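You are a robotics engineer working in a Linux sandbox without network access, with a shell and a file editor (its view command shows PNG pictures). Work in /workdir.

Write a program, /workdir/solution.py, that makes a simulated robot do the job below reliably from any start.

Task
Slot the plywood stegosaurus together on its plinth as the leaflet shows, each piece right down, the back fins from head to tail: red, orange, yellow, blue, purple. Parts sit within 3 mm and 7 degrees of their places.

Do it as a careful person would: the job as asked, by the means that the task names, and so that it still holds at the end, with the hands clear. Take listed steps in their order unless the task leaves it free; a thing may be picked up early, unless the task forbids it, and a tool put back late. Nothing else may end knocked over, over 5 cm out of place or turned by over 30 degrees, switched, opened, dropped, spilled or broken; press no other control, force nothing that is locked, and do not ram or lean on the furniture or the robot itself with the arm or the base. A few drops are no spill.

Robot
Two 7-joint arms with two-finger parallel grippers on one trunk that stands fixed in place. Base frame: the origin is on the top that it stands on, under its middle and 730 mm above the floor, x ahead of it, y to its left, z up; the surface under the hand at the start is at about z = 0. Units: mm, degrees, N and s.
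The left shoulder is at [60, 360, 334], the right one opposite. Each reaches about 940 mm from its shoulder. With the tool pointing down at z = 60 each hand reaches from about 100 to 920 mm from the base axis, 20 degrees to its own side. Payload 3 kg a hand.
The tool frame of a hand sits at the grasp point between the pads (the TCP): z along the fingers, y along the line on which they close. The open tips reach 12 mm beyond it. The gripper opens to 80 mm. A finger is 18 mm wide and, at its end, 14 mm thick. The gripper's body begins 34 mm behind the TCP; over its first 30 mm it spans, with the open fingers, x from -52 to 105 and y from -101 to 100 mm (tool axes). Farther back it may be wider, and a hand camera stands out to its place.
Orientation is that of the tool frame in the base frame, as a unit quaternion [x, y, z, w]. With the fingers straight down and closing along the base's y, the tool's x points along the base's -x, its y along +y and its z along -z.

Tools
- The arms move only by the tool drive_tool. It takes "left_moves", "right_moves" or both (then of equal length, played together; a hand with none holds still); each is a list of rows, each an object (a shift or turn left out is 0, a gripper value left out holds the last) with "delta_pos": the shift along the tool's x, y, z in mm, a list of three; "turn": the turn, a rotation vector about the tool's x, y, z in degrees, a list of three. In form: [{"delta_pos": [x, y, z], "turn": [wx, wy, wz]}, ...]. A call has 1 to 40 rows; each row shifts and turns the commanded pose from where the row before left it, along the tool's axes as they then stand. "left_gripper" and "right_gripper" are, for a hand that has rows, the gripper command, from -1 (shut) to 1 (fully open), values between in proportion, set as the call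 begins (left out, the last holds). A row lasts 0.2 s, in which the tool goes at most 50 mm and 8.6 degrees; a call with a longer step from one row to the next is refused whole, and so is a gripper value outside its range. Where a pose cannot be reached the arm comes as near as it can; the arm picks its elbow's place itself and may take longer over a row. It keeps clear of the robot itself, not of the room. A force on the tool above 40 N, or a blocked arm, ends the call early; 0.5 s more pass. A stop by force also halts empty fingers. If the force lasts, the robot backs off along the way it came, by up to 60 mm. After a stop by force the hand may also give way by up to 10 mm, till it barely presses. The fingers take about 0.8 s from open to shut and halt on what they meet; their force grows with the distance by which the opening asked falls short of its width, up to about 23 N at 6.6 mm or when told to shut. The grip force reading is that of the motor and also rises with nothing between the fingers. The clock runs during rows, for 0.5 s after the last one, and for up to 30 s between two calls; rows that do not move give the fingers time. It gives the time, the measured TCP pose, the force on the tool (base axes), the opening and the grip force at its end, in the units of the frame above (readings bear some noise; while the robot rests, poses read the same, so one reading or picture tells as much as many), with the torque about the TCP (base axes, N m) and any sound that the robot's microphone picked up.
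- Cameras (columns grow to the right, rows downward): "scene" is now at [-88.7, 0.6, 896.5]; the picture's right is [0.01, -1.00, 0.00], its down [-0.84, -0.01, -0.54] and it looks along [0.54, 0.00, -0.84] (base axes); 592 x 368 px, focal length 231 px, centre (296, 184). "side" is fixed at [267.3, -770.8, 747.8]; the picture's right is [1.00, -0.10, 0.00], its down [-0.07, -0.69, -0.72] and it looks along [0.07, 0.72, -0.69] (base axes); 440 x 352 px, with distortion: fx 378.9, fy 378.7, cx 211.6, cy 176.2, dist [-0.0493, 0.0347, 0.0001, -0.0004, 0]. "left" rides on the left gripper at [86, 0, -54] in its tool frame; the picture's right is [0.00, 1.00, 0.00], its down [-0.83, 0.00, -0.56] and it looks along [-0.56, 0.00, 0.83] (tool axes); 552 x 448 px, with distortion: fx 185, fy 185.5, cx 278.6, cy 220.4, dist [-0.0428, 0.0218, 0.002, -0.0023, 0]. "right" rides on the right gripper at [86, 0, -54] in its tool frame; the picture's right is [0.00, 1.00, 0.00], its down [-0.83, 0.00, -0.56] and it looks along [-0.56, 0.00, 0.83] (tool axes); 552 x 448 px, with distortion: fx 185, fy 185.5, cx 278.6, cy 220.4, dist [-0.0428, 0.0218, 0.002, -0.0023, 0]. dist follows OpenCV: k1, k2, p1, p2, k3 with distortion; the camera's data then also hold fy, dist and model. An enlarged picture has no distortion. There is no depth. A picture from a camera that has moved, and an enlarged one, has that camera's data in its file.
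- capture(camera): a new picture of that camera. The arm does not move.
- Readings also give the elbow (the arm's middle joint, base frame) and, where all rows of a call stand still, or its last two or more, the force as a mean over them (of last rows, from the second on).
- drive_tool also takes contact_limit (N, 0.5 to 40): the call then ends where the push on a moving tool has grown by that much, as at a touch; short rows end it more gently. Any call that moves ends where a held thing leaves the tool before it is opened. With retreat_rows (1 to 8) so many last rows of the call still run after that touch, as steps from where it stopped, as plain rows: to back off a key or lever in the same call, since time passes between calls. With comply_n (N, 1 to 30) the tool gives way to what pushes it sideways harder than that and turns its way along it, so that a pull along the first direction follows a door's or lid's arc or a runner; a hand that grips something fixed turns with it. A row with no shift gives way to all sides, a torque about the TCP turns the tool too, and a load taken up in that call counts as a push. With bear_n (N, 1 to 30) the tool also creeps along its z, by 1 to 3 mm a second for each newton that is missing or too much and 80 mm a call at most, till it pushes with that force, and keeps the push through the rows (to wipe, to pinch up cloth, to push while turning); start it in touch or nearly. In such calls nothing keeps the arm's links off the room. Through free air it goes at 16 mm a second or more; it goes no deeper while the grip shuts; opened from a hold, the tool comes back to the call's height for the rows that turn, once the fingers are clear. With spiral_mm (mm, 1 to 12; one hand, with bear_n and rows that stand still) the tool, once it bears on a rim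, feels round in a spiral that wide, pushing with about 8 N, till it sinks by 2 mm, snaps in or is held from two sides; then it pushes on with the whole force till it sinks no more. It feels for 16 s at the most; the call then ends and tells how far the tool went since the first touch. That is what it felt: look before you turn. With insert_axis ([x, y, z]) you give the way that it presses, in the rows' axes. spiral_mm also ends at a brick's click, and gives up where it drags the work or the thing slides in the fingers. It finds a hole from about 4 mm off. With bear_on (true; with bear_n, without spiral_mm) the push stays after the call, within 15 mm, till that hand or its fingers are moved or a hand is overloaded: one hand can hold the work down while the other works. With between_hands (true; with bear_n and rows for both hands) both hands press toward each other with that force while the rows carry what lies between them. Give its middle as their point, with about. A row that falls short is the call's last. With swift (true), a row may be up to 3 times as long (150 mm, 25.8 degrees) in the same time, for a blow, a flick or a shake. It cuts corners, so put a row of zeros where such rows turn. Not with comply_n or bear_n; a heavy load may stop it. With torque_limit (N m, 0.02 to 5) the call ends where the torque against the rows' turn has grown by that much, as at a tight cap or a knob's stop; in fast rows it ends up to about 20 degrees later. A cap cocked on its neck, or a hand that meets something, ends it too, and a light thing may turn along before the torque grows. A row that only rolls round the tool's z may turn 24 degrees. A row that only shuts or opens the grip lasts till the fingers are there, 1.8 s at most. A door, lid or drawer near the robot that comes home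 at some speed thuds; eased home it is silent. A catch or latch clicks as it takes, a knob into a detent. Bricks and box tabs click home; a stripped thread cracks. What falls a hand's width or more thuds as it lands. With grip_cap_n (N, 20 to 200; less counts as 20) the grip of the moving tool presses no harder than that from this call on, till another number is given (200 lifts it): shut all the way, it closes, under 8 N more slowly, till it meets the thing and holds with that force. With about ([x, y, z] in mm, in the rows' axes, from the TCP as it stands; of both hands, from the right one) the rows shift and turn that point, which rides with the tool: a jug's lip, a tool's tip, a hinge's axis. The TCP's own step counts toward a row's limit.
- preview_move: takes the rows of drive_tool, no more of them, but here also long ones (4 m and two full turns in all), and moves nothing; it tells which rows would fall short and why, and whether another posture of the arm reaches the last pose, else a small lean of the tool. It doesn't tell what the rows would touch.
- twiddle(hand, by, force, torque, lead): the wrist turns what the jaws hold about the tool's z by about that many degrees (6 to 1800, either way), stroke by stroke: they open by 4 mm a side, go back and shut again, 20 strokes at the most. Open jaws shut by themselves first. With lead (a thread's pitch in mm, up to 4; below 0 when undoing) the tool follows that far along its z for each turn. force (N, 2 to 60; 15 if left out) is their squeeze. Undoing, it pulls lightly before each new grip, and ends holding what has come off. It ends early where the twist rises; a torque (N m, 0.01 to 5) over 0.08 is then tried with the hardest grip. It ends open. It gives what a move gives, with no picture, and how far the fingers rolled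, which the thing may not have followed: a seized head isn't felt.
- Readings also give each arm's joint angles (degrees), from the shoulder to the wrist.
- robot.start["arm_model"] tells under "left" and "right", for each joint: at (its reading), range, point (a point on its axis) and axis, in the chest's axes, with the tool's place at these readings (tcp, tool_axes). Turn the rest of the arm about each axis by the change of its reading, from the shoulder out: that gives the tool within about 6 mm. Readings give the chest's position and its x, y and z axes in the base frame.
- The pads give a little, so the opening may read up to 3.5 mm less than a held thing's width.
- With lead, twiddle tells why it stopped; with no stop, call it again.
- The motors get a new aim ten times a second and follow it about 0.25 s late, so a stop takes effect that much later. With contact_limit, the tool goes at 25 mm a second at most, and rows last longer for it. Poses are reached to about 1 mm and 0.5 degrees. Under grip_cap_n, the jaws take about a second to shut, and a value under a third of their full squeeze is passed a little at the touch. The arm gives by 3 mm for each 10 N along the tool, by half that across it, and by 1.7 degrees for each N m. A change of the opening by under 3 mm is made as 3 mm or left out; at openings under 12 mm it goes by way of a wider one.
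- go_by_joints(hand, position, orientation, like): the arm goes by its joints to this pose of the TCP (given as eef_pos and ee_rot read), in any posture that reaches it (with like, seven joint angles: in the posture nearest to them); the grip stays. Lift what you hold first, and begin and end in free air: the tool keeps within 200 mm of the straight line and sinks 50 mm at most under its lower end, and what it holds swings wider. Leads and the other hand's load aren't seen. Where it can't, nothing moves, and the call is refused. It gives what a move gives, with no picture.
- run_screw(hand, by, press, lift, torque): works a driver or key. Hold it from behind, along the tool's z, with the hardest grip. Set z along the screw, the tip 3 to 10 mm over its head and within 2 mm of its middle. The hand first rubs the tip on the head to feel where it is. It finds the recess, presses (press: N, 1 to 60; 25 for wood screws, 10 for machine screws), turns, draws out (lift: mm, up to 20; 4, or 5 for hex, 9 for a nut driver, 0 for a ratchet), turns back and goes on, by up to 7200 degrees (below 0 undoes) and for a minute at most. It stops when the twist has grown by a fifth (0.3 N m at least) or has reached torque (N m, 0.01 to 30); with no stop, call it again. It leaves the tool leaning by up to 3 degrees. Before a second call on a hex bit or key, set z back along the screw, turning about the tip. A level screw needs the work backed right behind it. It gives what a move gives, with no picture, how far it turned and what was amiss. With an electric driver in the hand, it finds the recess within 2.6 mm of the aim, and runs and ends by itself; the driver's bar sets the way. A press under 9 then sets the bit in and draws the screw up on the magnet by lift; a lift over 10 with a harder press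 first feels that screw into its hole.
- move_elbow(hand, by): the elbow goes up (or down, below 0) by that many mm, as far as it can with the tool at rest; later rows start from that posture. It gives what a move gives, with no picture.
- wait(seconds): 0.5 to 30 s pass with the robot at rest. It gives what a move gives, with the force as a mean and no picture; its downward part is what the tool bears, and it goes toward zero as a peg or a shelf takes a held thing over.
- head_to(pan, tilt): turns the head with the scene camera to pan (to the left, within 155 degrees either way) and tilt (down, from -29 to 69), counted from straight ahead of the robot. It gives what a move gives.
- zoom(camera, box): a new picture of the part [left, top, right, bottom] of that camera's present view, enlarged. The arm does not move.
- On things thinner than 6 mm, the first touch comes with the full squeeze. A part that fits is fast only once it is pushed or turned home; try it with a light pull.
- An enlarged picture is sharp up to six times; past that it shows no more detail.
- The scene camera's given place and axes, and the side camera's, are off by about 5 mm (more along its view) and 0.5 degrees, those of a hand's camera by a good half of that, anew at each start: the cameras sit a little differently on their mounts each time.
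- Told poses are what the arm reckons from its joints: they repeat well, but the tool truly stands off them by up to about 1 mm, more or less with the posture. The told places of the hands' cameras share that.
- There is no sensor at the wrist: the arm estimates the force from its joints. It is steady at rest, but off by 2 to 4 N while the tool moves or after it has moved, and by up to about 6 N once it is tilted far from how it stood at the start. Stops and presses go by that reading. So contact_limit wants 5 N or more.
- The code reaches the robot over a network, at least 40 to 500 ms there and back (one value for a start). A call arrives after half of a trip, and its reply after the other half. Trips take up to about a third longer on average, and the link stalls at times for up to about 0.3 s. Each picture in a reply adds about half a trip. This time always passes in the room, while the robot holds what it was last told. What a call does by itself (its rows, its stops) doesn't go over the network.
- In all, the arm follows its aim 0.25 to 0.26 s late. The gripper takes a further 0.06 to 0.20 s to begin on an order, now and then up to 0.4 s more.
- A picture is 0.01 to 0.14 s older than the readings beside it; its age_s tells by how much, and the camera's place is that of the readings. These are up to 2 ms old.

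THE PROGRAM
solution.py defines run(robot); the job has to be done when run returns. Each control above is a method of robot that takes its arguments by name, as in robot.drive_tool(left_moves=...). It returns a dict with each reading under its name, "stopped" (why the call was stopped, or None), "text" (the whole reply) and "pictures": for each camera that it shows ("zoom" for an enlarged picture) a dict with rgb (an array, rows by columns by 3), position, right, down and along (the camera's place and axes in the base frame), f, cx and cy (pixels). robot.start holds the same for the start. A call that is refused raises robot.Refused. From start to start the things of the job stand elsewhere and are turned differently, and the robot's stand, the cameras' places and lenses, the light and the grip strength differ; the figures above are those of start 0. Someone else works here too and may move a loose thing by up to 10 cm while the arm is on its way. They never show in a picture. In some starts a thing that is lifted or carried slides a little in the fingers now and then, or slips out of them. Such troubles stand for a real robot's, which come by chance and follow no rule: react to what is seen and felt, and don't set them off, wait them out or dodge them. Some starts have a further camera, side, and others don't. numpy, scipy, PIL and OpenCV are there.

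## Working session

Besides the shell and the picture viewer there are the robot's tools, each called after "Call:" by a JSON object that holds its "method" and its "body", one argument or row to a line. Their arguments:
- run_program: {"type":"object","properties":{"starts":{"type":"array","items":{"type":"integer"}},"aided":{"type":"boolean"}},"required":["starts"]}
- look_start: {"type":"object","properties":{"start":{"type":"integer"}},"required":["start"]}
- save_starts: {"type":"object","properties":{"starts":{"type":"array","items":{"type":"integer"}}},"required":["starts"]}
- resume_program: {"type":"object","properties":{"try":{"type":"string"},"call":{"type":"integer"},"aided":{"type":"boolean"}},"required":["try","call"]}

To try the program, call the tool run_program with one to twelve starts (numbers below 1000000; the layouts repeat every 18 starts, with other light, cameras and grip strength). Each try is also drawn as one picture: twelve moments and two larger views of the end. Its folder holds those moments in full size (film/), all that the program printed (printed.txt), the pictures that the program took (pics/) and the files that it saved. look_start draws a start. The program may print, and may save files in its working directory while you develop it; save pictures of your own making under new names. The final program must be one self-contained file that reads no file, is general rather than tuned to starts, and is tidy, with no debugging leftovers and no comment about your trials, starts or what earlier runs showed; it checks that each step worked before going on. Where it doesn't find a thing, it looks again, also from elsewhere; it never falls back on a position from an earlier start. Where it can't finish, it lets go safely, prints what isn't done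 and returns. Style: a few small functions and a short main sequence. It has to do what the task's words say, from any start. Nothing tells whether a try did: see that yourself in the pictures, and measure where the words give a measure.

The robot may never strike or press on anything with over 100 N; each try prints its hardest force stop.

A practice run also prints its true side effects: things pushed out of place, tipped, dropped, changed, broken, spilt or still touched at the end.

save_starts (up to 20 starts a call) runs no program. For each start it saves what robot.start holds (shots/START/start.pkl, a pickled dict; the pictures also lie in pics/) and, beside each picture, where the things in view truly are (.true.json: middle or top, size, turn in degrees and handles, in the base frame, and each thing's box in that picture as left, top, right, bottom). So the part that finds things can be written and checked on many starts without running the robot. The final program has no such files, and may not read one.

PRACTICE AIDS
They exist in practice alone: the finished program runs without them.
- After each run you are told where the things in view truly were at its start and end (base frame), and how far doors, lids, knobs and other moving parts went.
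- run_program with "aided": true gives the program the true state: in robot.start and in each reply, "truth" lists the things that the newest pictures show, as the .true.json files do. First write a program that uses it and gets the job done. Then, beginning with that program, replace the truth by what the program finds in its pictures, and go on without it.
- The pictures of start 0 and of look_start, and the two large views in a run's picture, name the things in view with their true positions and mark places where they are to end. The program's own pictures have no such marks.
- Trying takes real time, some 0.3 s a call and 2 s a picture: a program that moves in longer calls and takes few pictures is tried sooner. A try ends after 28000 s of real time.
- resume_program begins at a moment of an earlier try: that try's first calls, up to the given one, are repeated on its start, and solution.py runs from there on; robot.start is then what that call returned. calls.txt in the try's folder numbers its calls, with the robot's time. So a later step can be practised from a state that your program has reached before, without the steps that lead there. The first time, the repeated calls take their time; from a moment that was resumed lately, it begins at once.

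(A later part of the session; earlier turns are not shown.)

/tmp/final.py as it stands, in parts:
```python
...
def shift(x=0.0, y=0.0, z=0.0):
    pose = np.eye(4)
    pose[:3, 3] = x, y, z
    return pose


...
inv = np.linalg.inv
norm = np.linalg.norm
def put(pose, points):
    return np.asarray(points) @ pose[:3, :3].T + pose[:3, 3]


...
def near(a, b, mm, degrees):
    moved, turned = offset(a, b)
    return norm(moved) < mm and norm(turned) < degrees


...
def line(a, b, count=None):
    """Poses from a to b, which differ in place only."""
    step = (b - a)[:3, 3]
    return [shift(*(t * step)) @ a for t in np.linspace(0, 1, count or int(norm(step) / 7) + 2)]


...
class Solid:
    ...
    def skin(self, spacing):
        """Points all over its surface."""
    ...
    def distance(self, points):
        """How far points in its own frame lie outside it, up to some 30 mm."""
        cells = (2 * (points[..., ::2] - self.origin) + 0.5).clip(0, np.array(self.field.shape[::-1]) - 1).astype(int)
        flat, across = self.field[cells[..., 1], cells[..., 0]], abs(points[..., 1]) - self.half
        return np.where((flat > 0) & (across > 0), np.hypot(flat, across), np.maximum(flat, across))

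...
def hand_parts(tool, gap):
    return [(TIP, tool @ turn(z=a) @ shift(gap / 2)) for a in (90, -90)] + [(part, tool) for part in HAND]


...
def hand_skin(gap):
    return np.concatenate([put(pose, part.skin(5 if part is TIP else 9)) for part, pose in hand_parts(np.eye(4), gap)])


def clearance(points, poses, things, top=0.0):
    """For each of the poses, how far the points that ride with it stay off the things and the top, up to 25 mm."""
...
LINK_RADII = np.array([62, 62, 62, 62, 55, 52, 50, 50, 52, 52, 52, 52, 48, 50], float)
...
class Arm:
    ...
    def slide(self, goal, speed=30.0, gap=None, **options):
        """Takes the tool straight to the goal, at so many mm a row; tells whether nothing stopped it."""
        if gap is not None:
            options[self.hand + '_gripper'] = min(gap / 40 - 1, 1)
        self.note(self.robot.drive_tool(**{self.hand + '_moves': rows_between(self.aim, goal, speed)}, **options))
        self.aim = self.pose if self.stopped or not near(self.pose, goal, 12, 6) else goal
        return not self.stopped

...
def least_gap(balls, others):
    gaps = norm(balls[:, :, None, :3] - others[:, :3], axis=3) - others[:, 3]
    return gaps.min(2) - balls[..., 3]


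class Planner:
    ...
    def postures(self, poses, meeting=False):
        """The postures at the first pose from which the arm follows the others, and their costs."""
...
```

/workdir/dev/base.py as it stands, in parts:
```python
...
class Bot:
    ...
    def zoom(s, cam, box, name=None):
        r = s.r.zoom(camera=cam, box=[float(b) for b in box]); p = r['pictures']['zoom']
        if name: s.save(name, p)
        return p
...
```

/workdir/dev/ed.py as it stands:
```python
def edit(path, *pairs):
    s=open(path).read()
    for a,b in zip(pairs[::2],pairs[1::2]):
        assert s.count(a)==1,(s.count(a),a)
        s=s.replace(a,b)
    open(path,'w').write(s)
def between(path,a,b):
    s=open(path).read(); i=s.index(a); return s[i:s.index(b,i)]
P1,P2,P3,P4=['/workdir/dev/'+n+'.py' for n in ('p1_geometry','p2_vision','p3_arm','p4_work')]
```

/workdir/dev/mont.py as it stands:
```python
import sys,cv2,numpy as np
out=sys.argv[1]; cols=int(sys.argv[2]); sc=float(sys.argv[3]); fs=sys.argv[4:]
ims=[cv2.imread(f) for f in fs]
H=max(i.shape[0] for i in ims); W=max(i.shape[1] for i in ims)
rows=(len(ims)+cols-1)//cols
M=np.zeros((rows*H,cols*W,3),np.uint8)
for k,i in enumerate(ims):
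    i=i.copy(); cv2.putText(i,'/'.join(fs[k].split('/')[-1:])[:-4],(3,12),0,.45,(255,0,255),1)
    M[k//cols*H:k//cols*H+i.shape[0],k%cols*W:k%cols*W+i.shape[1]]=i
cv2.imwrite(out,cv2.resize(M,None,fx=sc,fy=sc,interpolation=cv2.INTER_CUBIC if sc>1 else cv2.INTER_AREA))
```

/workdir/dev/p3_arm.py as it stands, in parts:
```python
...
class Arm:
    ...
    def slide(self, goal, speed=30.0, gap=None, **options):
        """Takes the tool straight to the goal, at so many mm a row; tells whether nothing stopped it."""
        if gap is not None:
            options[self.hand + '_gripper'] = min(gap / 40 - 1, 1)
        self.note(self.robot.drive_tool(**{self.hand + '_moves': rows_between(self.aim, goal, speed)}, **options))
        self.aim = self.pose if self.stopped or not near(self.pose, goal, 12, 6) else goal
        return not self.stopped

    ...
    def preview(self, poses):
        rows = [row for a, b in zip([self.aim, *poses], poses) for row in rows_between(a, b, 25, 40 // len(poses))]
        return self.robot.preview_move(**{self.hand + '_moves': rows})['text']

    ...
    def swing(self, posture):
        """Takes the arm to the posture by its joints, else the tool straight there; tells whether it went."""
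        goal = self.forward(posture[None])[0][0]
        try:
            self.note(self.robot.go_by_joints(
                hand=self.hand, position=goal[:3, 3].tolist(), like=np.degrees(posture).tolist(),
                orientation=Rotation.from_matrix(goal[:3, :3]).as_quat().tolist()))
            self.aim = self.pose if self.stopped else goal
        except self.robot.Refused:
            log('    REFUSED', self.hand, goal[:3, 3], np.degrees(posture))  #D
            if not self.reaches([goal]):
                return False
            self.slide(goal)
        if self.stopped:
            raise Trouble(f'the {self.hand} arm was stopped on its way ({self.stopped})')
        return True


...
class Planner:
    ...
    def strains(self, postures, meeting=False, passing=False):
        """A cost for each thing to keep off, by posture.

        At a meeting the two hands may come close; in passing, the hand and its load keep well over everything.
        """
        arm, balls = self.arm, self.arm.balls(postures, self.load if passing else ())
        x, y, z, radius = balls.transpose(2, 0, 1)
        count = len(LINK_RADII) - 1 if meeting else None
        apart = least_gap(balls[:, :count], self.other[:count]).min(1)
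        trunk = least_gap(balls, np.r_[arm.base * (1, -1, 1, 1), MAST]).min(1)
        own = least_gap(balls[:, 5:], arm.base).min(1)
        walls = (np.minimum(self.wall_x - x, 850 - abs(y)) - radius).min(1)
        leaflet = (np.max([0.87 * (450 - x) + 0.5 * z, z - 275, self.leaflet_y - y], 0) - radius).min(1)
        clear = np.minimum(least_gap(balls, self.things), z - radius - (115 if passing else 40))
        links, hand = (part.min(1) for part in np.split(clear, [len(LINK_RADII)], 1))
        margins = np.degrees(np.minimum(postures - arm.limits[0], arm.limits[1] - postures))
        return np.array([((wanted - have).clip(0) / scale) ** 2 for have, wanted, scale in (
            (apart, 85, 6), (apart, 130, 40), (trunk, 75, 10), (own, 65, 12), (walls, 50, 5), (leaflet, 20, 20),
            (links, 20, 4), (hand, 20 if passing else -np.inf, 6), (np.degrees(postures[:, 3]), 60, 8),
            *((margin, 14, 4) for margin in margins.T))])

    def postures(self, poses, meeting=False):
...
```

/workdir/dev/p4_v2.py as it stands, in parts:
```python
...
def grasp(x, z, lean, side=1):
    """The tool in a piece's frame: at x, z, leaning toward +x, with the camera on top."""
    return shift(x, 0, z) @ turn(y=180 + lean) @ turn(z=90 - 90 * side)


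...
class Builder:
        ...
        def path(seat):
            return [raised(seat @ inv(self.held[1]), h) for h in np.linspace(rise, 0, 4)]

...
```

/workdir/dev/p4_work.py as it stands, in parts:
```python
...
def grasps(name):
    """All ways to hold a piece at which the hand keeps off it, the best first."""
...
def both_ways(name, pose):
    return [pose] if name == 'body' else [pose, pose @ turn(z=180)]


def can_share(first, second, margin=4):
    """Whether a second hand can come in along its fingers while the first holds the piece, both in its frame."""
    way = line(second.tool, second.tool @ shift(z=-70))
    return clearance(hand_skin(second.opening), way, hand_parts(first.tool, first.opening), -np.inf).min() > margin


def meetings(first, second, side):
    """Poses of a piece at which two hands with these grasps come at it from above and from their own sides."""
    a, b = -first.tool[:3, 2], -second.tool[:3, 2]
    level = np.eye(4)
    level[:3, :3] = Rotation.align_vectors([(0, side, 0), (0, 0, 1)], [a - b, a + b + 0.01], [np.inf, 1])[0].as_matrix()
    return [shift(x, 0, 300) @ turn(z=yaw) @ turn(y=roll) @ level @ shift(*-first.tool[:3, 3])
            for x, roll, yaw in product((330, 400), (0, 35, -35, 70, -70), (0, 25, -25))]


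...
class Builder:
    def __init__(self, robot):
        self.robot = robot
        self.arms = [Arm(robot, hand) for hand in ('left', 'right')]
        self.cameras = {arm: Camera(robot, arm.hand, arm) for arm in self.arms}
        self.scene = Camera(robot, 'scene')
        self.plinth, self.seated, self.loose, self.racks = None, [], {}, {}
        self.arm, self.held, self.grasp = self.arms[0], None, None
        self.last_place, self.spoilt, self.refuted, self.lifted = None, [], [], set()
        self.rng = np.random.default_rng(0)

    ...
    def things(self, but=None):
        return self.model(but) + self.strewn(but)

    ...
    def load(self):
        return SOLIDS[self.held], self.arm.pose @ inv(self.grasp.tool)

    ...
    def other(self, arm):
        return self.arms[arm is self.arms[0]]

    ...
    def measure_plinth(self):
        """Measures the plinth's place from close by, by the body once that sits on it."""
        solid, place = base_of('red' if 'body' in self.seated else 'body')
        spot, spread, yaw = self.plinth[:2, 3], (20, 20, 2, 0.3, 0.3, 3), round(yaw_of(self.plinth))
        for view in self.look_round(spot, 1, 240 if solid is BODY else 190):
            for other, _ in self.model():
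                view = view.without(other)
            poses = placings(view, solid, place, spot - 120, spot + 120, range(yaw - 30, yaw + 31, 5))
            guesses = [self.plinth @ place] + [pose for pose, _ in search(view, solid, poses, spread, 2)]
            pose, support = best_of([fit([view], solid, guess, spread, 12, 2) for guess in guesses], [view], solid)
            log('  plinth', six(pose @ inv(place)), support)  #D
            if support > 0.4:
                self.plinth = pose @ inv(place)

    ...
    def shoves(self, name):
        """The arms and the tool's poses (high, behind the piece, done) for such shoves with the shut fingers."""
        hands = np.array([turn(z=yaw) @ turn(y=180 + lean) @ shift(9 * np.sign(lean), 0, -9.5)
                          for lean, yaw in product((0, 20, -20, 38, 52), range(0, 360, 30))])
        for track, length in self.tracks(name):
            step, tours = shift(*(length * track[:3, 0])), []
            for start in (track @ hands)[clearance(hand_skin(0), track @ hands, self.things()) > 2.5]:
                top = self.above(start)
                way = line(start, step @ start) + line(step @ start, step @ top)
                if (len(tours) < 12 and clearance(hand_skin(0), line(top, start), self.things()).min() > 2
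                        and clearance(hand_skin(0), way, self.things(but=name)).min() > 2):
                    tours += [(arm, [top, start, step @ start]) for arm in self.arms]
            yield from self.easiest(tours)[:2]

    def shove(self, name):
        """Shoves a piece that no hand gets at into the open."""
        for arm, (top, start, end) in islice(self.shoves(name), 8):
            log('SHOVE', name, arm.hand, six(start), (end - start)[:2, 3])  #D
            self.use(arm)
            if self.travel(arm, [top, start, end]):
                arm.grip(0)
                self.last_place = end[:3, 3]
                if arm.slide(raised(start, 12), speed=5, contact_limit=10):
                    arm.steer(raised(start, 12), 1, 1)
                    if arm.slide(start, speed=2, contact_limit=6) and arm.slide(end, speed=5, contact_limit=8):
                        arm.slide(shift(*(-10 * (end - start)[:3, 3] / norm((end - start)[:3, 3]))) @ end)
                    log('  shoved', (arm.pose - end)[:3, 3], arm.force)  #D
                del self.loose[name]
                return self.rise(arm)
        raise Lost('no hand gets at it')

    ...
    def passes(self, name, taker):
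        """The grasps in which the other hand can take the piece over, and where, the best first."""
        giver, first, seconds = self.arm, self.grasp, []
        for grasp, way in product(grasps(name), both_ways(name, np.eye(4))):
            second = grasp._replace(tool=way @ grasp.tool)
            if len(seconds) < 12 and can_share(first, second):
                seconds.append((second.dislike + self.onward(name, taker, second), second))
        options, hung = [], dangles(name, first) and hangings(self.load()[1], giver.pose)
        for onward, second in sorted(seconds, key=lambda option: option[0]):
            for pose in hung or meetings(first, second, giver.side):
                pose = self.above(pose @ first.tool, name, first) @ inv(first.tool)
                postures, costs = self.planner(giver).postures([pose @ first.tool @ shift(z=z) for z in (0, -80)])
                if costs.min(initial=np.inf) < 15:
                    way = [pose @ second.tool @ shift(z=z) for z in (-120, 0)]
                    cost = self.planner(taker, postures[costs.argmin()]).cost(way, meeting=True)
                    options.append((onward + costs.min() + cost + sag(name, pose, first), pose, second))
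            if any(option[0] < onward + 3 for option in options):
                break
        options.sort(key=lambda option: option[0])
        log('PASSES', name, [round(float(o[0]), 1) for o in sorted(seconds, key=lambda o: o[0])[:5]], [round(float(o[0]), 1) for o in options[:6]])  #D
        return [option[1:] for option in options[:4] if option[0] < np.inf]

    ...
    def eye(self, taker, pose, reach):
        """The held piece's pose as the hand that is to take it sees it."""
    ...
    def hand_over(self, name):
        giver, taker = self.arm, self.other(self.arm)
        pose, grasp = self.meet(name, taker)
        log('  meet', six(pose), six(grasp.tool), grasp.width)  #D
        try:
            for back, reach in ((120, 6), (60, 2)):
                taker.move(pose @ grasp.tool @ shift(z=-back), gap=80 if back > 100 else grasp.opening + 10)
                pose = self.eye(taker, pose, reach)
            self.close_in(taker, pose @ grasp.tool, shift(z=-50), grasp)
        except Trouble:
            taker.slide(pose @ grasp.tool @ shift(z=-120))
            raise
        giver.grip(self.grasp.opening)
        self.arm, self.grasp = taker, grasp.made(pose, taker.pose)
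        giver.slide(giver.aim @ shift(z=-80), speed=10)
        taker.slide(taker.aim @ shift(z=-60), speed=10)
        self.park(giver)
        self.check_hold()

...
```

View /tmp/m.png

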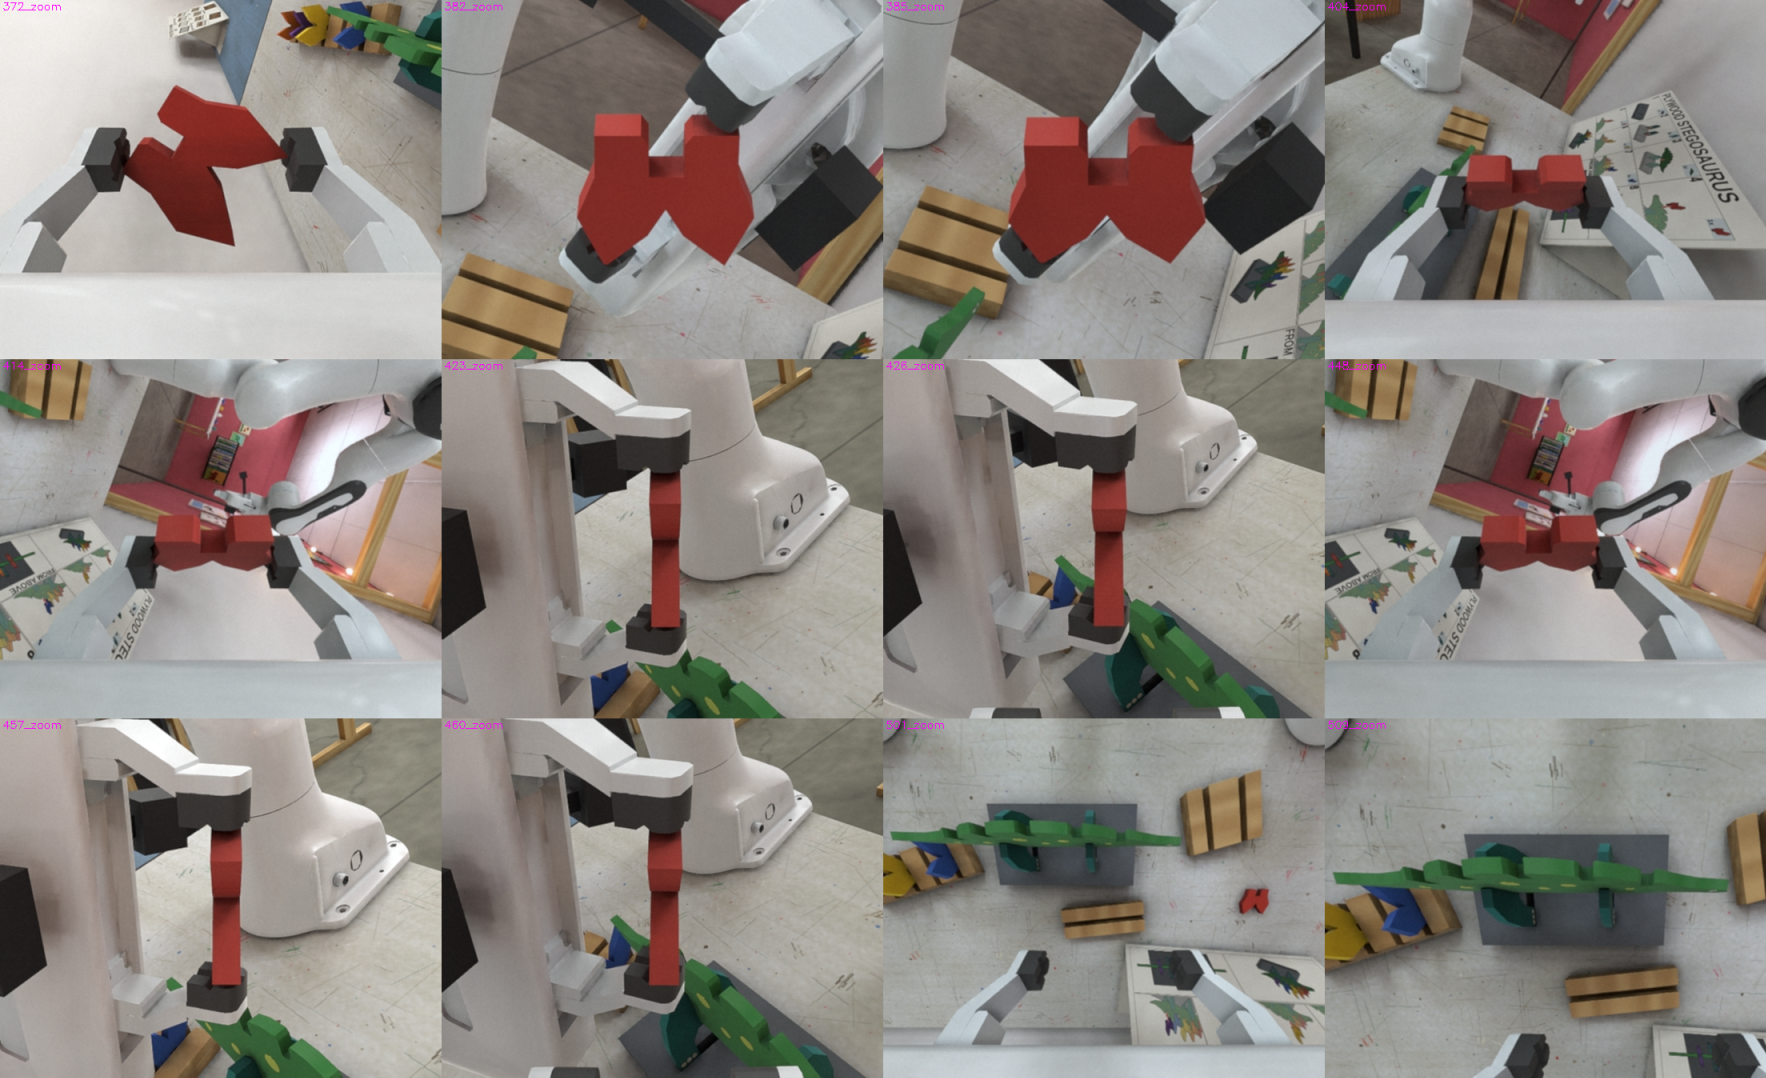

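```bash
cd /workdir; cat > solution.py <<'EOF'
def run(robot):
    s = robot.start
    print(s['text'][:1500])
    for cam in ('left', 'right'):
        robot.capture(camera=cam)
    robot.zoom(camera='scene', box=[200, 60, 400, 220])
    r = robot.wait(seconds=0.5)
    print(r['text'][:1500])
EOF
```

```text
(no output)
```

Call:
{"method": "resume_program", "body": {
  "try": "046_start90",
  "call": 388
}}

```text
start 90: the program ran to its end; ended at 482 s after 4 calls; force stops 0; side effects: stego red is still touched; picture: runs/050_start90/film.png
truly, at the start (base frame, mm): leg piece middle [231.0, 245.0, 62.0], turned 16.0 degrees; leg piece middle [246.0, 191.0, 62.0], turned 16.0 degrees; stegosaurus body middle [426.0, 13.0, 57.0], turned -83.0 degrees; red back fin middle [321.0, -295.0, 38.0], turned 17.0 degrees; orange back fin middle [359.0, -421.0, 42.0], turned 17.0 degrees; yellow back fin middle [333.0, -337.0, 46.0], turned 17.0 degrees; blue back fin middle [308.0, -253.0, 44.0], turned 17.0 degrees; purple back fin middle [346.0, -379.0, 40.0], turned 17.0 degrees; stegosaurus leaflet middle [597.0, 265.0, 133.0], turned -94.0 degrees; fin rack middle [333.0, -337.0, 12.0], turned -73.0 degrees; body rack middle [426.0, 16.0, 12.0], turned 7.0 degrees
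truly, at the end (base frame, mm): leg piece middle [290.0, 0.0, 66.0], turned 0.0 degrees; leg piece middle [290.0, -100.0, 66.0], turned 0.0 degrees; stegosaurus body middle [290.0, -52.0, 120.0], turned -90.0 degrees; red back fin middle [321.0, -3.0, 296.0], turned 179.0 degrees; orange back fin middle [359.0, -421.0, 42.0], turned 17.0 degrees; yellow back fin middle [333.0, -337.0, 46.0], turned 17.0 degrees; blue back fin middle [307.0, -250.0, 44.0], turned 17.0 degrees; purple back fin middle [346.0, -379.0, 40.0], turned 17.0 degrees; slate plinth middle [290.0, -50.0, 15.0], turned -90.0 degrees; body rack middle [425.0, 16.0, 12.0], turned 6.0 degrees; leg rack middle [239.0, 217.0, 12.0], turned -74.0 degrees; stegosaurus leaflet middle [597.0, 265.0, 133.0], turned -94.0 degrees; fin rack middle [333.0, -337.0, 12.0], turned -73.0 degrees
clock: 480.8
left_eef_pos: [341.5, 17.2, 284.8]
left_ee_rot: [-0.265, 0.73, -0.377, -0.506]
left_wrist_force: [2.3, -0.6, 3.4]
left_ft_torque: [0.55, -0.12, -0.1]
left_finger_gap: 20.2
left_gripper_force: 0.1
left_joint angles: [-24.4, -1.7, 48.9, 143.7, 76.6, 86.8, 20.0]
left_elbow: [127.1, 321.8, 650.9]
right_eef_pos: [328.9, -1.3, 298.8]
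right_ee_rot: [-0.323, 0.705, 0.624, -0.094]
right_wrist_force: [-0.2, -4.2, 0.1]
right_ft_torque: [-0.1, 0.34, 0.19]
right_finger_gap: 51.8
right_gripper_force: 37.9
right_joint angles: [14.7, -3.8, 12.7, 144.7, 78.7, 85.1, -67.3]
right_elbow: [113.1, -327.0, 654.9]
left joints allow a turn about the tool's z of: [220.0, -90.0]
chest position: [-0.1, -0.0, 334.0]
chest axes: [[1.0, 0.0, 0.0], [0.0, 1.0, 0.0], [0.0, 0.0, 1.0]]
head pan, tilt: [-0.1, 62.0]
stopped in row 11 (left hand): the force on the tool changed by as much as was asked (hand on the other arm); the commanded pose now lies on the row's line, as far along as the tool got
clock: 482.3
left_eef_pos: [341.7, 17.3, 284.8]
left_ee_rot: [-0.265, 0.729, -0.377, -0.505]
left_wrist_force: [2.2, -1.0, 3.2]
left_mean force: [2.17, -0.96, 3.19]
left_ft_torque: [0.55, -0.12, -0.11]
left_finger_gap: 20.2
left_gripper_force: 0.1
left_joint angles: [-24.4, -1.6, 48.9, 143.7, 76.6, 86.8, 20.0]
left_elbow: [127.1, 321.8, 650.9]
right_eef_pos: [328.9, -1.3, 298.9]
right_ee_rot: [-0.323, 0.705, 0.624, -0.094]
right_wrist_force: [-0.1, -3.8, 0.2]
right_mean force: [-0.03, -3.86, 0.19]
right_ft_torque: [-0.08, 0.34, 0.2]
right_finger_gap: 51.8
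right_gripper_force: 38.0
right_joint angles: [14.7, -3.8, 12.7, 144.7, 78.7, 85.1, -67.3]
right_elbow: [113.1, -327.0, 654.9]
chest position: [-0.1, -0.0, 334.0]
chest axes: [[1.0, 0.0, 0.0], [0.0, 1.0, 0.0], [0.0, 0.0, 1.0]]
head pan, tilt: [-0.1, 62.0]
```

```bash
cd /workdir; python dev/strip.py >/dev/null; ls runs/050_start90/pics; P=runs/050_start90/pics; python dev/mont.py /tmp/m.png 3 1.2 $(ls $P/*.png | tail -3); cat > /tmp/t.py <<'EOF'
import sys; sys.path.insert(0,'/workdir')
from solution import *
np.set_printoptions(precision=1,suppress=True)
def P(p,q):
    m=shift(*p); m[:3,:3]=Rotation.from_quat(q).as_matrix(); return m
L=P([341.5,17.2,284.8],[-0.265,0.73,-0.377,-0.506]); R=P([328.9,-1.3,298.8],[-0.323,0.705,0.624,-0.094])
print(inv(R)@L); print(inv(L)@R)
for i,(s,p) in enumerate(hand_parts(L,20.2)):
    pts=put(p,s.skin(2))
    for j,(s2,p2) in enumerate(hand_parts(R,51.8)):
        d=s2.distance(put(inv(p2),pts)); k=d.argmin()
        if d[k]<20: print(i,j,d[k],put(inv(L),pts[k]),put(inv(R),pts[k]))
EOF
python /tmp/t.py
```

```text
432_left.json
432_left.png
433_right.json
433_right.png
434_zoom.json
434_zoom.png
[[  0.    0.3   0.9 -16.6]
 [  1.    0.   -0.  -17.2]
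 [ -0.    0.9  -0.3  11.3]
 [  0.    0.    0.    1. ]]
[[ 0.   1.  -0.  17.6]
 [ 0.3  0.   0.9 -4.9]
 [ 0.9 -0.  -0.3 19. ]
 [ 0.   0.   0.   1. ]]
0 1 8.0 [-9.3 10.1  9.5] [ -4.4 -26.7  17.6]
1 1 1.934554205757376 [ -9.3 -10.1   9.5] [-11.2 -26.7  -1.4]
1 2 19.5 [ -9.3 -24.1   9.5] [-16.  -26.7 -14.6]
2 3 15.67984676361084 [ 19.  -58.4 -34. ] [-68.    2.4 -32.3]
```

View /tmp/m.png

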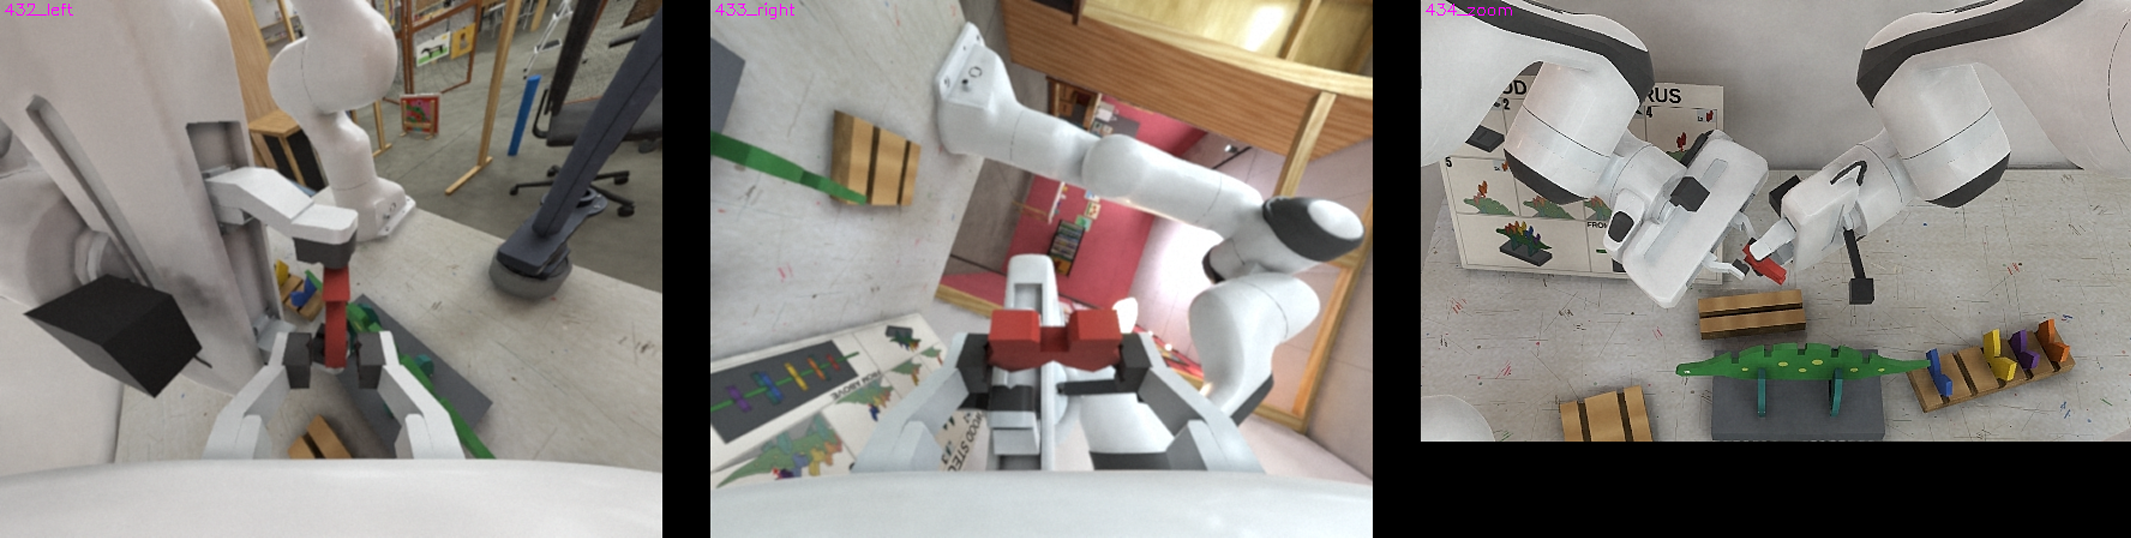

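```bash
cd /workdir; cp dev/p4_work.py dev/p4_v9.py; cp dev/p3_arm.py dev/p3_v9.py; cat dev/ed.py; cat > /tmp/t.py <<'EOF'
import sys,time; sys.path.insert(0,'/workdir')
from solution import *
import solution as S
np.set_printoptions(precision=1,suppress=True)
def can_leave(a,b,margin):
    return clearance(hand_skin(a.opening), line(a.tool, a.tool @ shift(z=-70)), hand_parts(b.tool, b.width), -np.inf).min() > margin
def new(first, second, margin=4):
    return (clearance(hand_skin(second.width), second.tool, hand_parts(first.tool, first.width), -np.inf) > margin
        and can_leave(second,first,margin) and can_leave(first,second,margin))
for name in ['red','orange','purple','yellow','front legs','body']:
    G=grasps(name)
    finals=[g._replace(tool=w@g.tool) for g in G[:12] if g.width==9 for w in both_ways(name,np.eye(4))]
    edges=[g for g in G if g.width!=9]
    rows={}
    for e in edges:
        o=sum(bool(can_share(e,f)) for f in finals); n=sum(bool(new(e,f)) for f in finals); n2=sum(bool(new(e,f,2.5)) for f in finals)
        rows.setdefault(e.width,[]).append((o>0,n>0,n2>0))
    print(name,len(finals),{k:(len(v),np.sum(v,0).tolist()) for k,v in rows.items()})
EOF
python /tmp/t.py
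```

```text
def edit(path, *pairs):
    s=open(path).read()
    for a,b in zip(pairs[::2],pairs[1::2]):
        assert s.count(a)==1,(s.count(a),a)
        s=s.replace(a,b)
    open(path,'w').write(s)
def between(path,a,b):
    s=open(path).read(); i=s.index(a); return s[i:s.index(b,i)]
P1,P2,P3,P4=['/workdir/dev/'+n+'.py' for n in ('p1_geometry','p2_vision','p3_arm','p4_work')]
red 16 {39: (20, [12, 12, 12]), 53: (20, [4, 0, 0]), 52: (20, [12, 12, 12]), 64: (20, [6, 6, 6])}
orange 16 {39: (16, [8, 8, 8]), 26: (20, [0, 0, 0]), 66: (20, [4, 2, 4]), 61: (20, [12, 12, 12]), 74: (16, [4, 4, 4])}
purple 16 {39: (16, [8, 8, 8]), 59: (20, [4, 0, 0]), 23: (12, [0, 0, 0]), 56: (20, [12, 12, 12]), 69: (20, [6, 6, 6])}
yellow 16 {39: (16, [8, 8, 8]), 30: (20, [6, 4, 4]), 69: (20, [8, 8, 10])}
front legs 16 {23: (36, [28, 28, 30]), 50: (8, [4, 4, 4])}
body 10 {24: (18, [18, 18, 18]), 69: (26, [18, 18, 18])}
```

```bash
cd /workdir; cat > /tmp/e.py <<'EOF'
exec(open('dev/ed.py').read())
edit(P4, between(P4,'def can_share(','def meetings('), '''def can_share(first, second, margin=4):
    """Whether two hands can hold a piece at once, and either come and go along its fingers, both in its frame."""
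    def keeps_off(hand, gap, back, other):
        way = line(hand.tool, hand.tool @ shift(z=-back))
        return clearance(hand_skin(gap), way, hand_parts(other.tool, other.width), -np.inf).min() > margin

    return (keeps_off(second, second.width, 0, first) and keeps_off(second, second.opening, 70, first)
            and keeps_off(first, first.opening, 70, second))


''',
'''        self.last_place, self.spoilt, self.refuted, self.lifted = None, [], [], set()
''','''        self.last_place, self.spoilt, self.clashes, self.refuted, self.lifted = None, [], [], [], set()
''',
'''            if len(seconds) < 12 and can_share(first, second):
''','''            clashed = any(near(inv(first.tool) @ second.tool, clash, 6, 10) for clash in self.clashes)
            if len(seconds) < 12 and not clashed and can_share(first, second):
''',
'''        except Trouble:
            taker.slide(pose @ grasp.tool @ shift(z=-120))
''','''        except Trouble:
            self.clashes.append(inv(self.grasp.tool) @ grasp.tool)
            taker.slide(pose @ grasp.tool @ shift(z=-120))
''',
'''range(yaw - 30, yaw + 31, 5)''','''range(yaw - 60, yaw + 61, 5)''',
'''                way = line(start, step @ start) + line(step @ start, step @ top)
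                if (len(tours) < 12 and clearance(hand_skin(0), line(top, start), self.things()).min() > 2
                        and clearance(hand_skin(0), way, self.things(but=name)).min() > 2):
''','''                if (len(tours) < 12 and clearance(hand_skin(0), line(top, start), self.things()).min() > 2
                        and clearance(hand_skin(0), line(start, step @ start), self.things(but=name)).min() > 2):
''',
'''        """Shoves a piece that no hand gets at into the open."""''','''        """Shoves a piece that no hand gets at into the open, and leaves by the way the hand came."""''',
'''                    if arm.slide(start, speed=2, contact_limit=6) and arm.slide(end, speed=5, contact_limit=8):
                        arm.slide(shift(*(-10 * (end - start)[:3, 3] / norm((end - start)[:3, 3]))) @ end)
                    log('  shoved', (arm.pose - end)[:3, 3], arm.force)  #D
''','''                    if arm.slide(start, speed=2, contact_limit=6):
                        arm.slide(end, speed=5, contact_limit=8)
                        log('  shoved', (arm.pose - end)[:3, 3], arm.force)  #D
                        arm.slide(start, speed=8)
''',
)
edit(P3, '''        clear = np.minimum(least_gap(balls, self.things), z - radius - (115 if passing else 40))
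        links, hand = (part.min(1) for part in np.split(clear, [len(LINK_RADII)], 1))
''','''        clear = np.array([least_gap(balls, self.things), z - radius - (115 if passing else 40)])
        links, hand = (part.min(2) for part in np.split(clear, [len(LINK_RADII)], 2))
''',
'''            (links, 20, 4), (hand, 20 if passing else -np.inf, 6), (np.degrees(postures[:, 3]), 60, 8),
            *((margin, 14, 4) for margin in margins.T))])
''','''            *((gap, 20, 4) for gap in links), *((gap, 20 if passing else -np.inf, 6) for gap in hand),
            (np.degrees(postures[:, 3]), 60, 8), *((margin, 14, 4) for margin in margins.T))])
''')
EOF
python /tmp/e.py; python dev/strip.py; sed -n 470,720p runs/046_start90/calls.txt | tr '\n' ';' | sed 's/ s / /g; s/drive_tool/D/g; s/preview_move/P/g; s/go_by_joints/G/g' | sed 's/\.[0-9] / /g'
```

```text
unused var band _floor
1646 lines
470 567 zoom;471 569 D;472 570 wait;473 571 zoom;474 572 D;475 572 P;476 575 G;477 576 G;478 579 G;479 579 P;480 580 D;481 580 P;482 580 P;483 581 G;484 583 G;485 583 P;486 585 D;487 586 D;488 587 wait;489 587 zoom;490 589 D;491 590 wait;492 590 zoom;493 592 P;494 592 P;495 594 G;496 594 P;497 596 D;498 597 D;499 598 wait;500 598 zoom;501 600 D;502 601 wait;503 601 zoom;504 603 D;505 604 wait;506 604 zoom;507 606 D;508 607 wait;509 607 zoom;510 621 D;511 621 P;512 623 G;513 625 G;514 625 P;515 626 D;516 626 P;517 626 P;518 628 G;519 630 G;520 631 G;521 634 G;522 635 G;523 635 P;524 637 D;525 638 wait;526 638 zoom;527 645 D;528 646 wait;529 646 zoom;530 647 wait;531 650 D;532 650 D;533 652 D;534 652 P;535 654 G;536 655 G;537 657 G;538 659 G;539 659 P;540 660 D;541 660 P;542 660 P;543 661 G;544 663 G;545 663 P;546 664 D;547 664 D;548 665 wait;549 665 zoom;550 668 D;551 669 wait;552 669 zoom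;553 670 P;554 670 P;555 672 G;556 672 P;557 673 D;558 674 D;559 675 wait;560 675 zoom;561 677 D;562 678 wait;563 678 zoom;564 680 D;565 681 wait;566 681 zoom;567 683 D;568 684 wait;569 684 zoom;570 700 P;571 700 P;572 702 G;573 703 G;574 705 G;575 707 G;576 707 P;577 707 D;578 708 wait;579 709 zoom;580 716 D;581 717 wait;582 717 zoom;583 719 D;584 720 D;585 720 D;586 721 D;587 722 D;588 723 D;589 726 D;590 727 D;591 729 D;592 730 D;593 732 D;594 734 D;595 735 D;596 736 wait;597 737 D;598 739 D;599 740 D;600 741 D;601 742 P;602 742 P;603 743 G;604 745 G;605 746 G;606 748 G;607 749 G;608 749 P;609 750 D;610 751 D;611 752 wait;612 752 zoom;613 754 D;614 755 wait;615 755 zoom;616 760 D;617 760 P;618 762 G;619 763 G;620 765 G;621 765 P;622 766 D;623 766 P;624 766 P;625 770 P;626 771 G;627 772 G;628 773 P;629 773 D;630 774 wait;631 775 zoom;632 775 P;633 776 G;634 776 P;635 777 D;636 778 wait;637 778 zoom;638 779 P;639 780 G;640 780 P;641 781 D;642 782 wait;643 782 zoom;644 782 P;645 784 G;646 785 G;647 787 G;648 787 P;649 788 D;650 789 wait;651 789 zoom;652 791 D;653 792 P;654 793 G;655 793 P;656 794 D;657 794 zoom;658 794 zoom;659 794 zoom;660 795 P;661 795 P;662 797 G;663 799 G;664 799 P;665 800 D;666 801 D;667 802 wait;668 803 zoom;669 805 D;670 806 wait;671 806 zoom;672 808 P;673 809 P;674 810 G;675 812 G;676 812 P;677 814 D;678 815 D;679 816 wait;680 816 zoom;681 818 D;682 819 wait;683 819 zoom;684 822 P;685 822 P;686 823 G;687 825 G;688 826 G;689 827 P;690 827 D;691 828 D;692 829 wait;693 829 zoom;694 831 D;695 832 wait;696 832 zoom;697 834 P;698 834 P;699 835 G;700 837 G;701 839 G;702 839 P;703 839 D;704 840 D;705 841 wait;706 841 zoom;707 843 D;708 845 wait;709 845 zoom;710 846 D;711 847 wait;712 847 zoom;713 849 D;714 851 wait;715 851 zoom;716 854 D;717 854 P;718 856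 G;719 858 G;720 859 G;
```

```bash
cd /workdir; P=runs/046_start90/pics; python dev/mont.py /tmp/m.png 4 0.8 $P/574_zoom.png $P/597_zoom.png $P/609_zoom.png $P/629_zoom.png $P/632_zoom.png $P/663_zoom.png $P/682_zoom.png $P/688_zoom.png $P/694_zoom.png $P/703_zoom.png $P/1263_zoom.png $P/1282_zoom.png; for n in 629 632 663 682; do python -c "
import json;d=json.load(open('$P/${n}_zoom.json'));print({k:d[k] for k in ('position','along')})"; done; grep -n zoom runs/046_start90/calls.txt | tail -22 | tr '\n' ';'; tail -80 runs/046_start90/calls.txt | tr '\n' ';' | sed 's/ s / /g; s/drive_tool/D/g; s/preview_move/P/g; s/go_by_joints/G/g' | sed 's/\.[0-9] / /g'
```

```text
{'position': [458.6, 400.5, 264.0], 'along': [-0.5657, 0.0543, -0.8229]}
{'position': [457.1, 400.6, 126.8], 'along': [-0.5735, 0.0538, -0.8174]}
{'position': [401.4, 477.7, 306.0], 'along': [0.2456, -0.0026, -0.9693]}
{'position': [296.4, 597.1, 292.4], 'along': [0.205, 0.3541, -0.9124]}
1137:1137 1348.6 s zoom;1144:1144 1354.9 s zoom;1145:1145 1355.0 s zoom;1146:1146 1355.2 s zoom;1155:1155 1361.7 s zoom;1158:1158 1365.1 s zoom;1167:1167 1371.7 s zoom;1170:1170 1374.8 s zoom;1180:1180 1383.5 s zoom;1183:1183 1386.7 s zoom;1200:1200 1402.7 s zoom;1203:1203 1405.9 s zoom;1213:1213 1419.7 s zoom;1219:1219 1424.7 s zoom;1241:1241 1484.7 s zoom;1244:1244 1487.8 s zoom;1247:1247 1490.7 s zoom;1250:1250 1493.9 s zoom;1271:1271 1553.0 s zoom;1274:1274 1556.3 s zoom;1277:1277 1559.1 s zoom;1280:1280 1562.2 s zoom;1210 1417 P;1211 1418 D;1212 1419 wait;1213 1419 zoom;1214 1419 P;1215 1421 G;1216 1422 P;1217 1423 D;1218 1424 wait;1219 1424 zoom;1220 1425 D;1221 1425 P;1222 1427 G;1223 1428 G;1224 1430 G;1225 1430 P;1226 1430 D;1227 1430 P;1228 1442 P;1229 1442 P;1230 1473 wait;1231 1474 D;1232 1475 P;1233 1475 P;1234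 1477 G;1235 1478 G;1236 1481 G;1237 1481 P;1238 1482 D;1239 1483 D;1240 1484 wait;1241 1484 zoom;1242 1486 D;1243 1487 wait;1244 1487 zoom;1245 1489 D;1246 1490 wait;1247 1490 zoom;1248 1492 D;1249 1493 wait;1250 1493 zoom;1251 1506 P;1252 1506 P;1253 1507 D;1254 1507 P;1255 1508 G;1256 1510 G;1257 1511 G;1258 1511 P;1259 1512 D;1260 1543 wait;1261 1544 D;1262 1545 P;1263 1545 P;1264 1547 G;1265 1548 G;1266 1550 G;1267 1550 P;1268 1551 D;1269 1551 D;1270 1553 wait;1271 1553 zoom;1272 1555 D;1273 1556 wait;1274 1556 zoom;1275 1557 D;1276 1559 wait;1277 1559 zoom;1278 1561 D;1279 1562 wait;1280 1562 zoom;1281 1565 wait;1282 1566 D;1283 1567 D;1284 1567 P;1285 1568 G;1286 1570 G;1287 1571 G;1288 1571 P;1289 1572 D;
```

View /tmp/m.png

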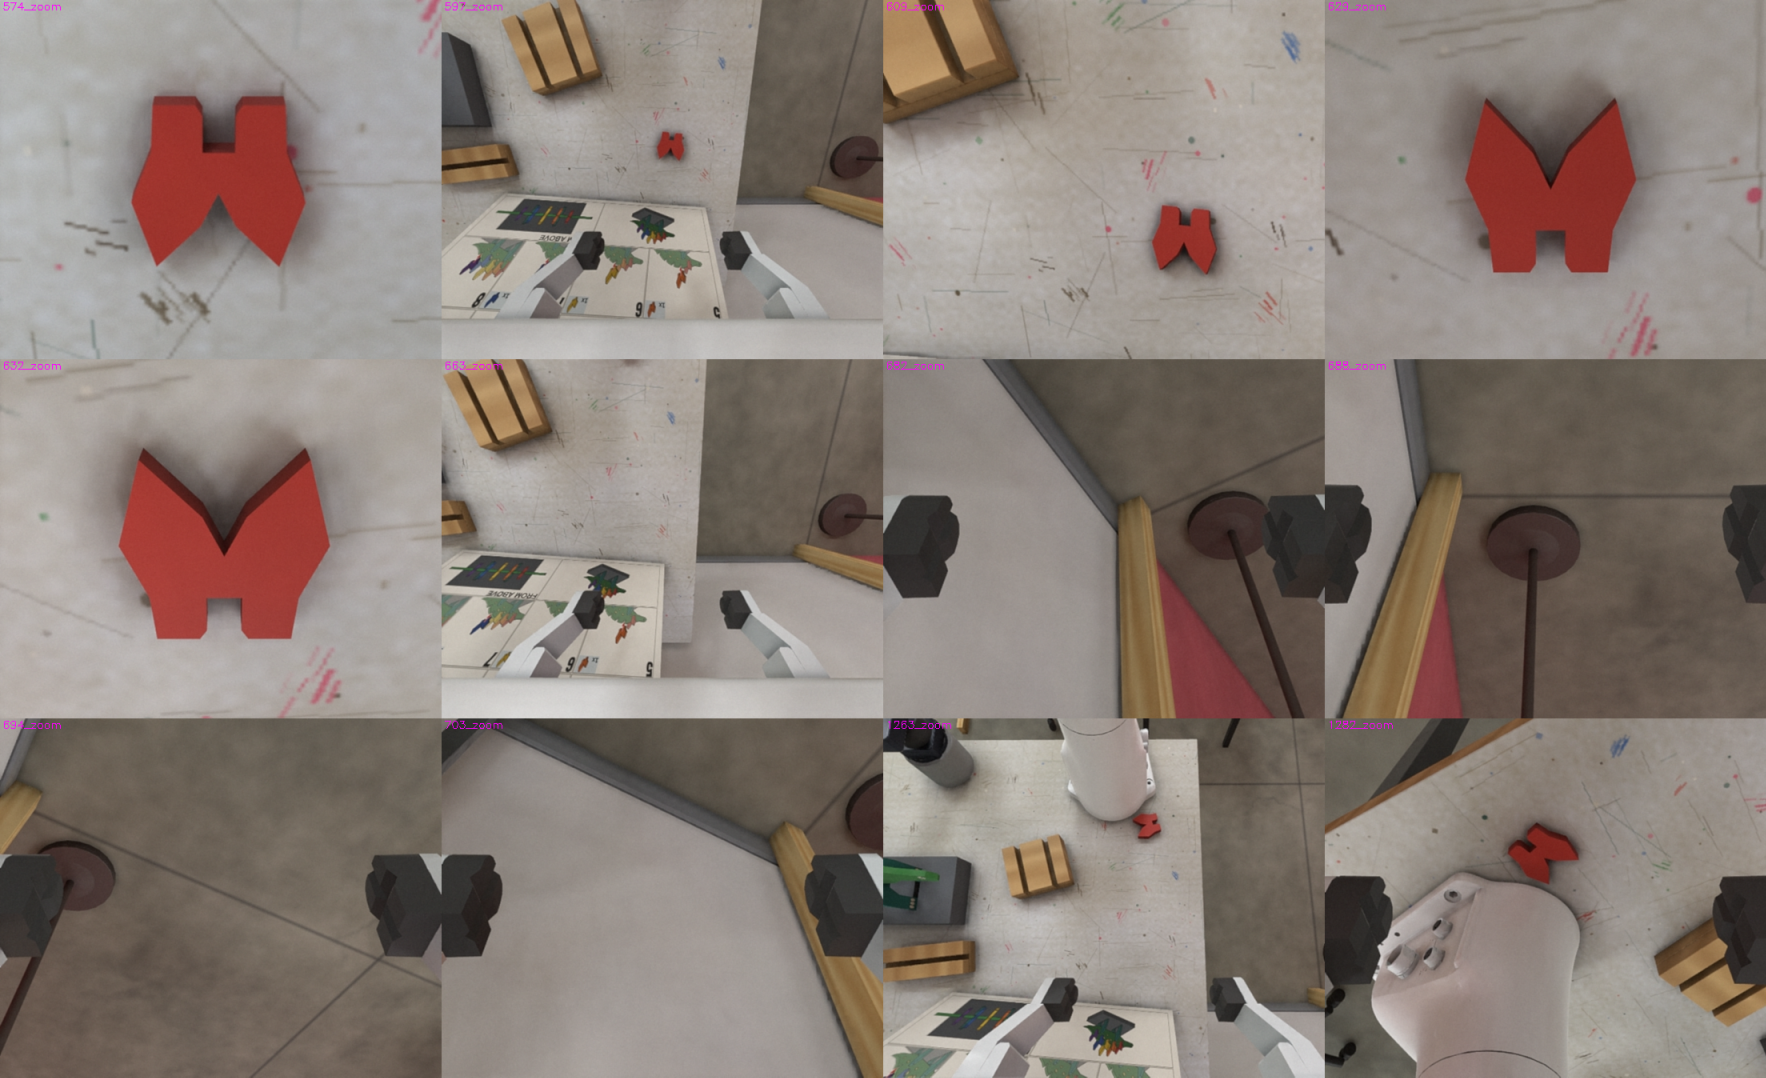

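```bash
cd /workdir; ls shots | head -40 | tr '\n' ' '; sed -n 1,60p dev/lib.py; cat runs/046_start90/pics/1282_zoom.json | cut -c1-600
```

```text
0 1 10 11 12 13 14 15 16 17 2 3 4 5 6 67 7 8 9 import sys,time,pickle,os
for _f in ('p1_geometry','p2_vision','p3_arm'): exec(open(f'/workdir/dev/{_f}.py').read())
def log(*a): pass
np.set_printoptions(suppress=True,linewidth=190,precision=2)
def draw(view,items,sc=1.5,flip=False,gamma=.8):
    im=np.clip(170*np.clip(view.image,0,9)**gamma,0,255).astype(np.uint8)[:448,:,::-1]
    im=cv2.resize(im,None,fx=sc,fy=sc,interpolation=cv2.INTER_CUBIC)
    for it in items:
        solid,pose=it[:2]; e=Edges(view,solid,pose,.5,*it[2:])
        if not len(e.weights): continue
        for q,w,m,k in zip(view.project(put(pose,e.points)),e.weights/(e.lengths+1e-9),e.misses(pose),e.scale):
            c=(255,255,255) if w>.1 and abs(m)<.8+.25*k else (255,0,255)
            cv2.circle(im,(int((q[0]+.5)*sc),int((q[1]+.5)*sc)),1,c,-1)
    return im[::-1,::-1].copy() if flip else im
def mont(ims,cols,out='/workdir/pics/m.png',sc=1):
    H=max(i.shape[0] for i in ims); W=max(i.shape[1] for i in ims); rows=(len(ims)+cols-1)//cols
    M=np.zeros((rows*H,cols*W,3),np.uint8)
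    for k,i in enumerate(ims): M[k//cols*H:k//cols*H+i.shape[0],k%cols*W:k%cols*W+i.shape[1]]=i
    cv2.imwrite(out,cv2.resize(M,None,fx=sc,fy=sc,interpolation=cv2.INTER_AREA))
def six(p): return np.r_[p[:3,3],Rotation.from_matrix(p[:3,:3]).as_euler('xyz',degrees=True)]
ALL={**SOLIDS,'plinth':PLINTH,'finger':FINGER,'palm':PALM,'tip':TIP,**{f'hand{i}':h for i,h in enumerate(HAND)},**{f'rack{i}':h for i,h in enumerate(RACKS.values())}}
def loadk(f):
    d=pickle.load(open(f,'rb')); return View(d['picture'],d['white'],d['pose'],[(ALL[n],p) for n,p in d['blockers']]),[(ALL[i[0]],*i[1:]) for i in d['items']]
{"position": [274.5, 640.9, 314.2], "right": [0.8659, -0.5002, 0.003], "down": [-0.4566, -0.7879, 0.4131], "along": [-0.2043, -0.3591, -0.9106], "f": 522.2, "cx": 284.9, "cy": 38.1, "age_s": 0.027}
```

Call:
{"method": "save_starts", "body": {
  "starts": [90,91]
}}

```text
shots/90: start.pkl, pics/000_scene.true.json, pics/000_right.true.json, pics/000_left.true.json, pics/000_side.true.json
shots/91: start.pkl, pics/000_scene.true.json, pics/000_right.true.json, pics/000_left.true.json, pics/000_side.true.json
```

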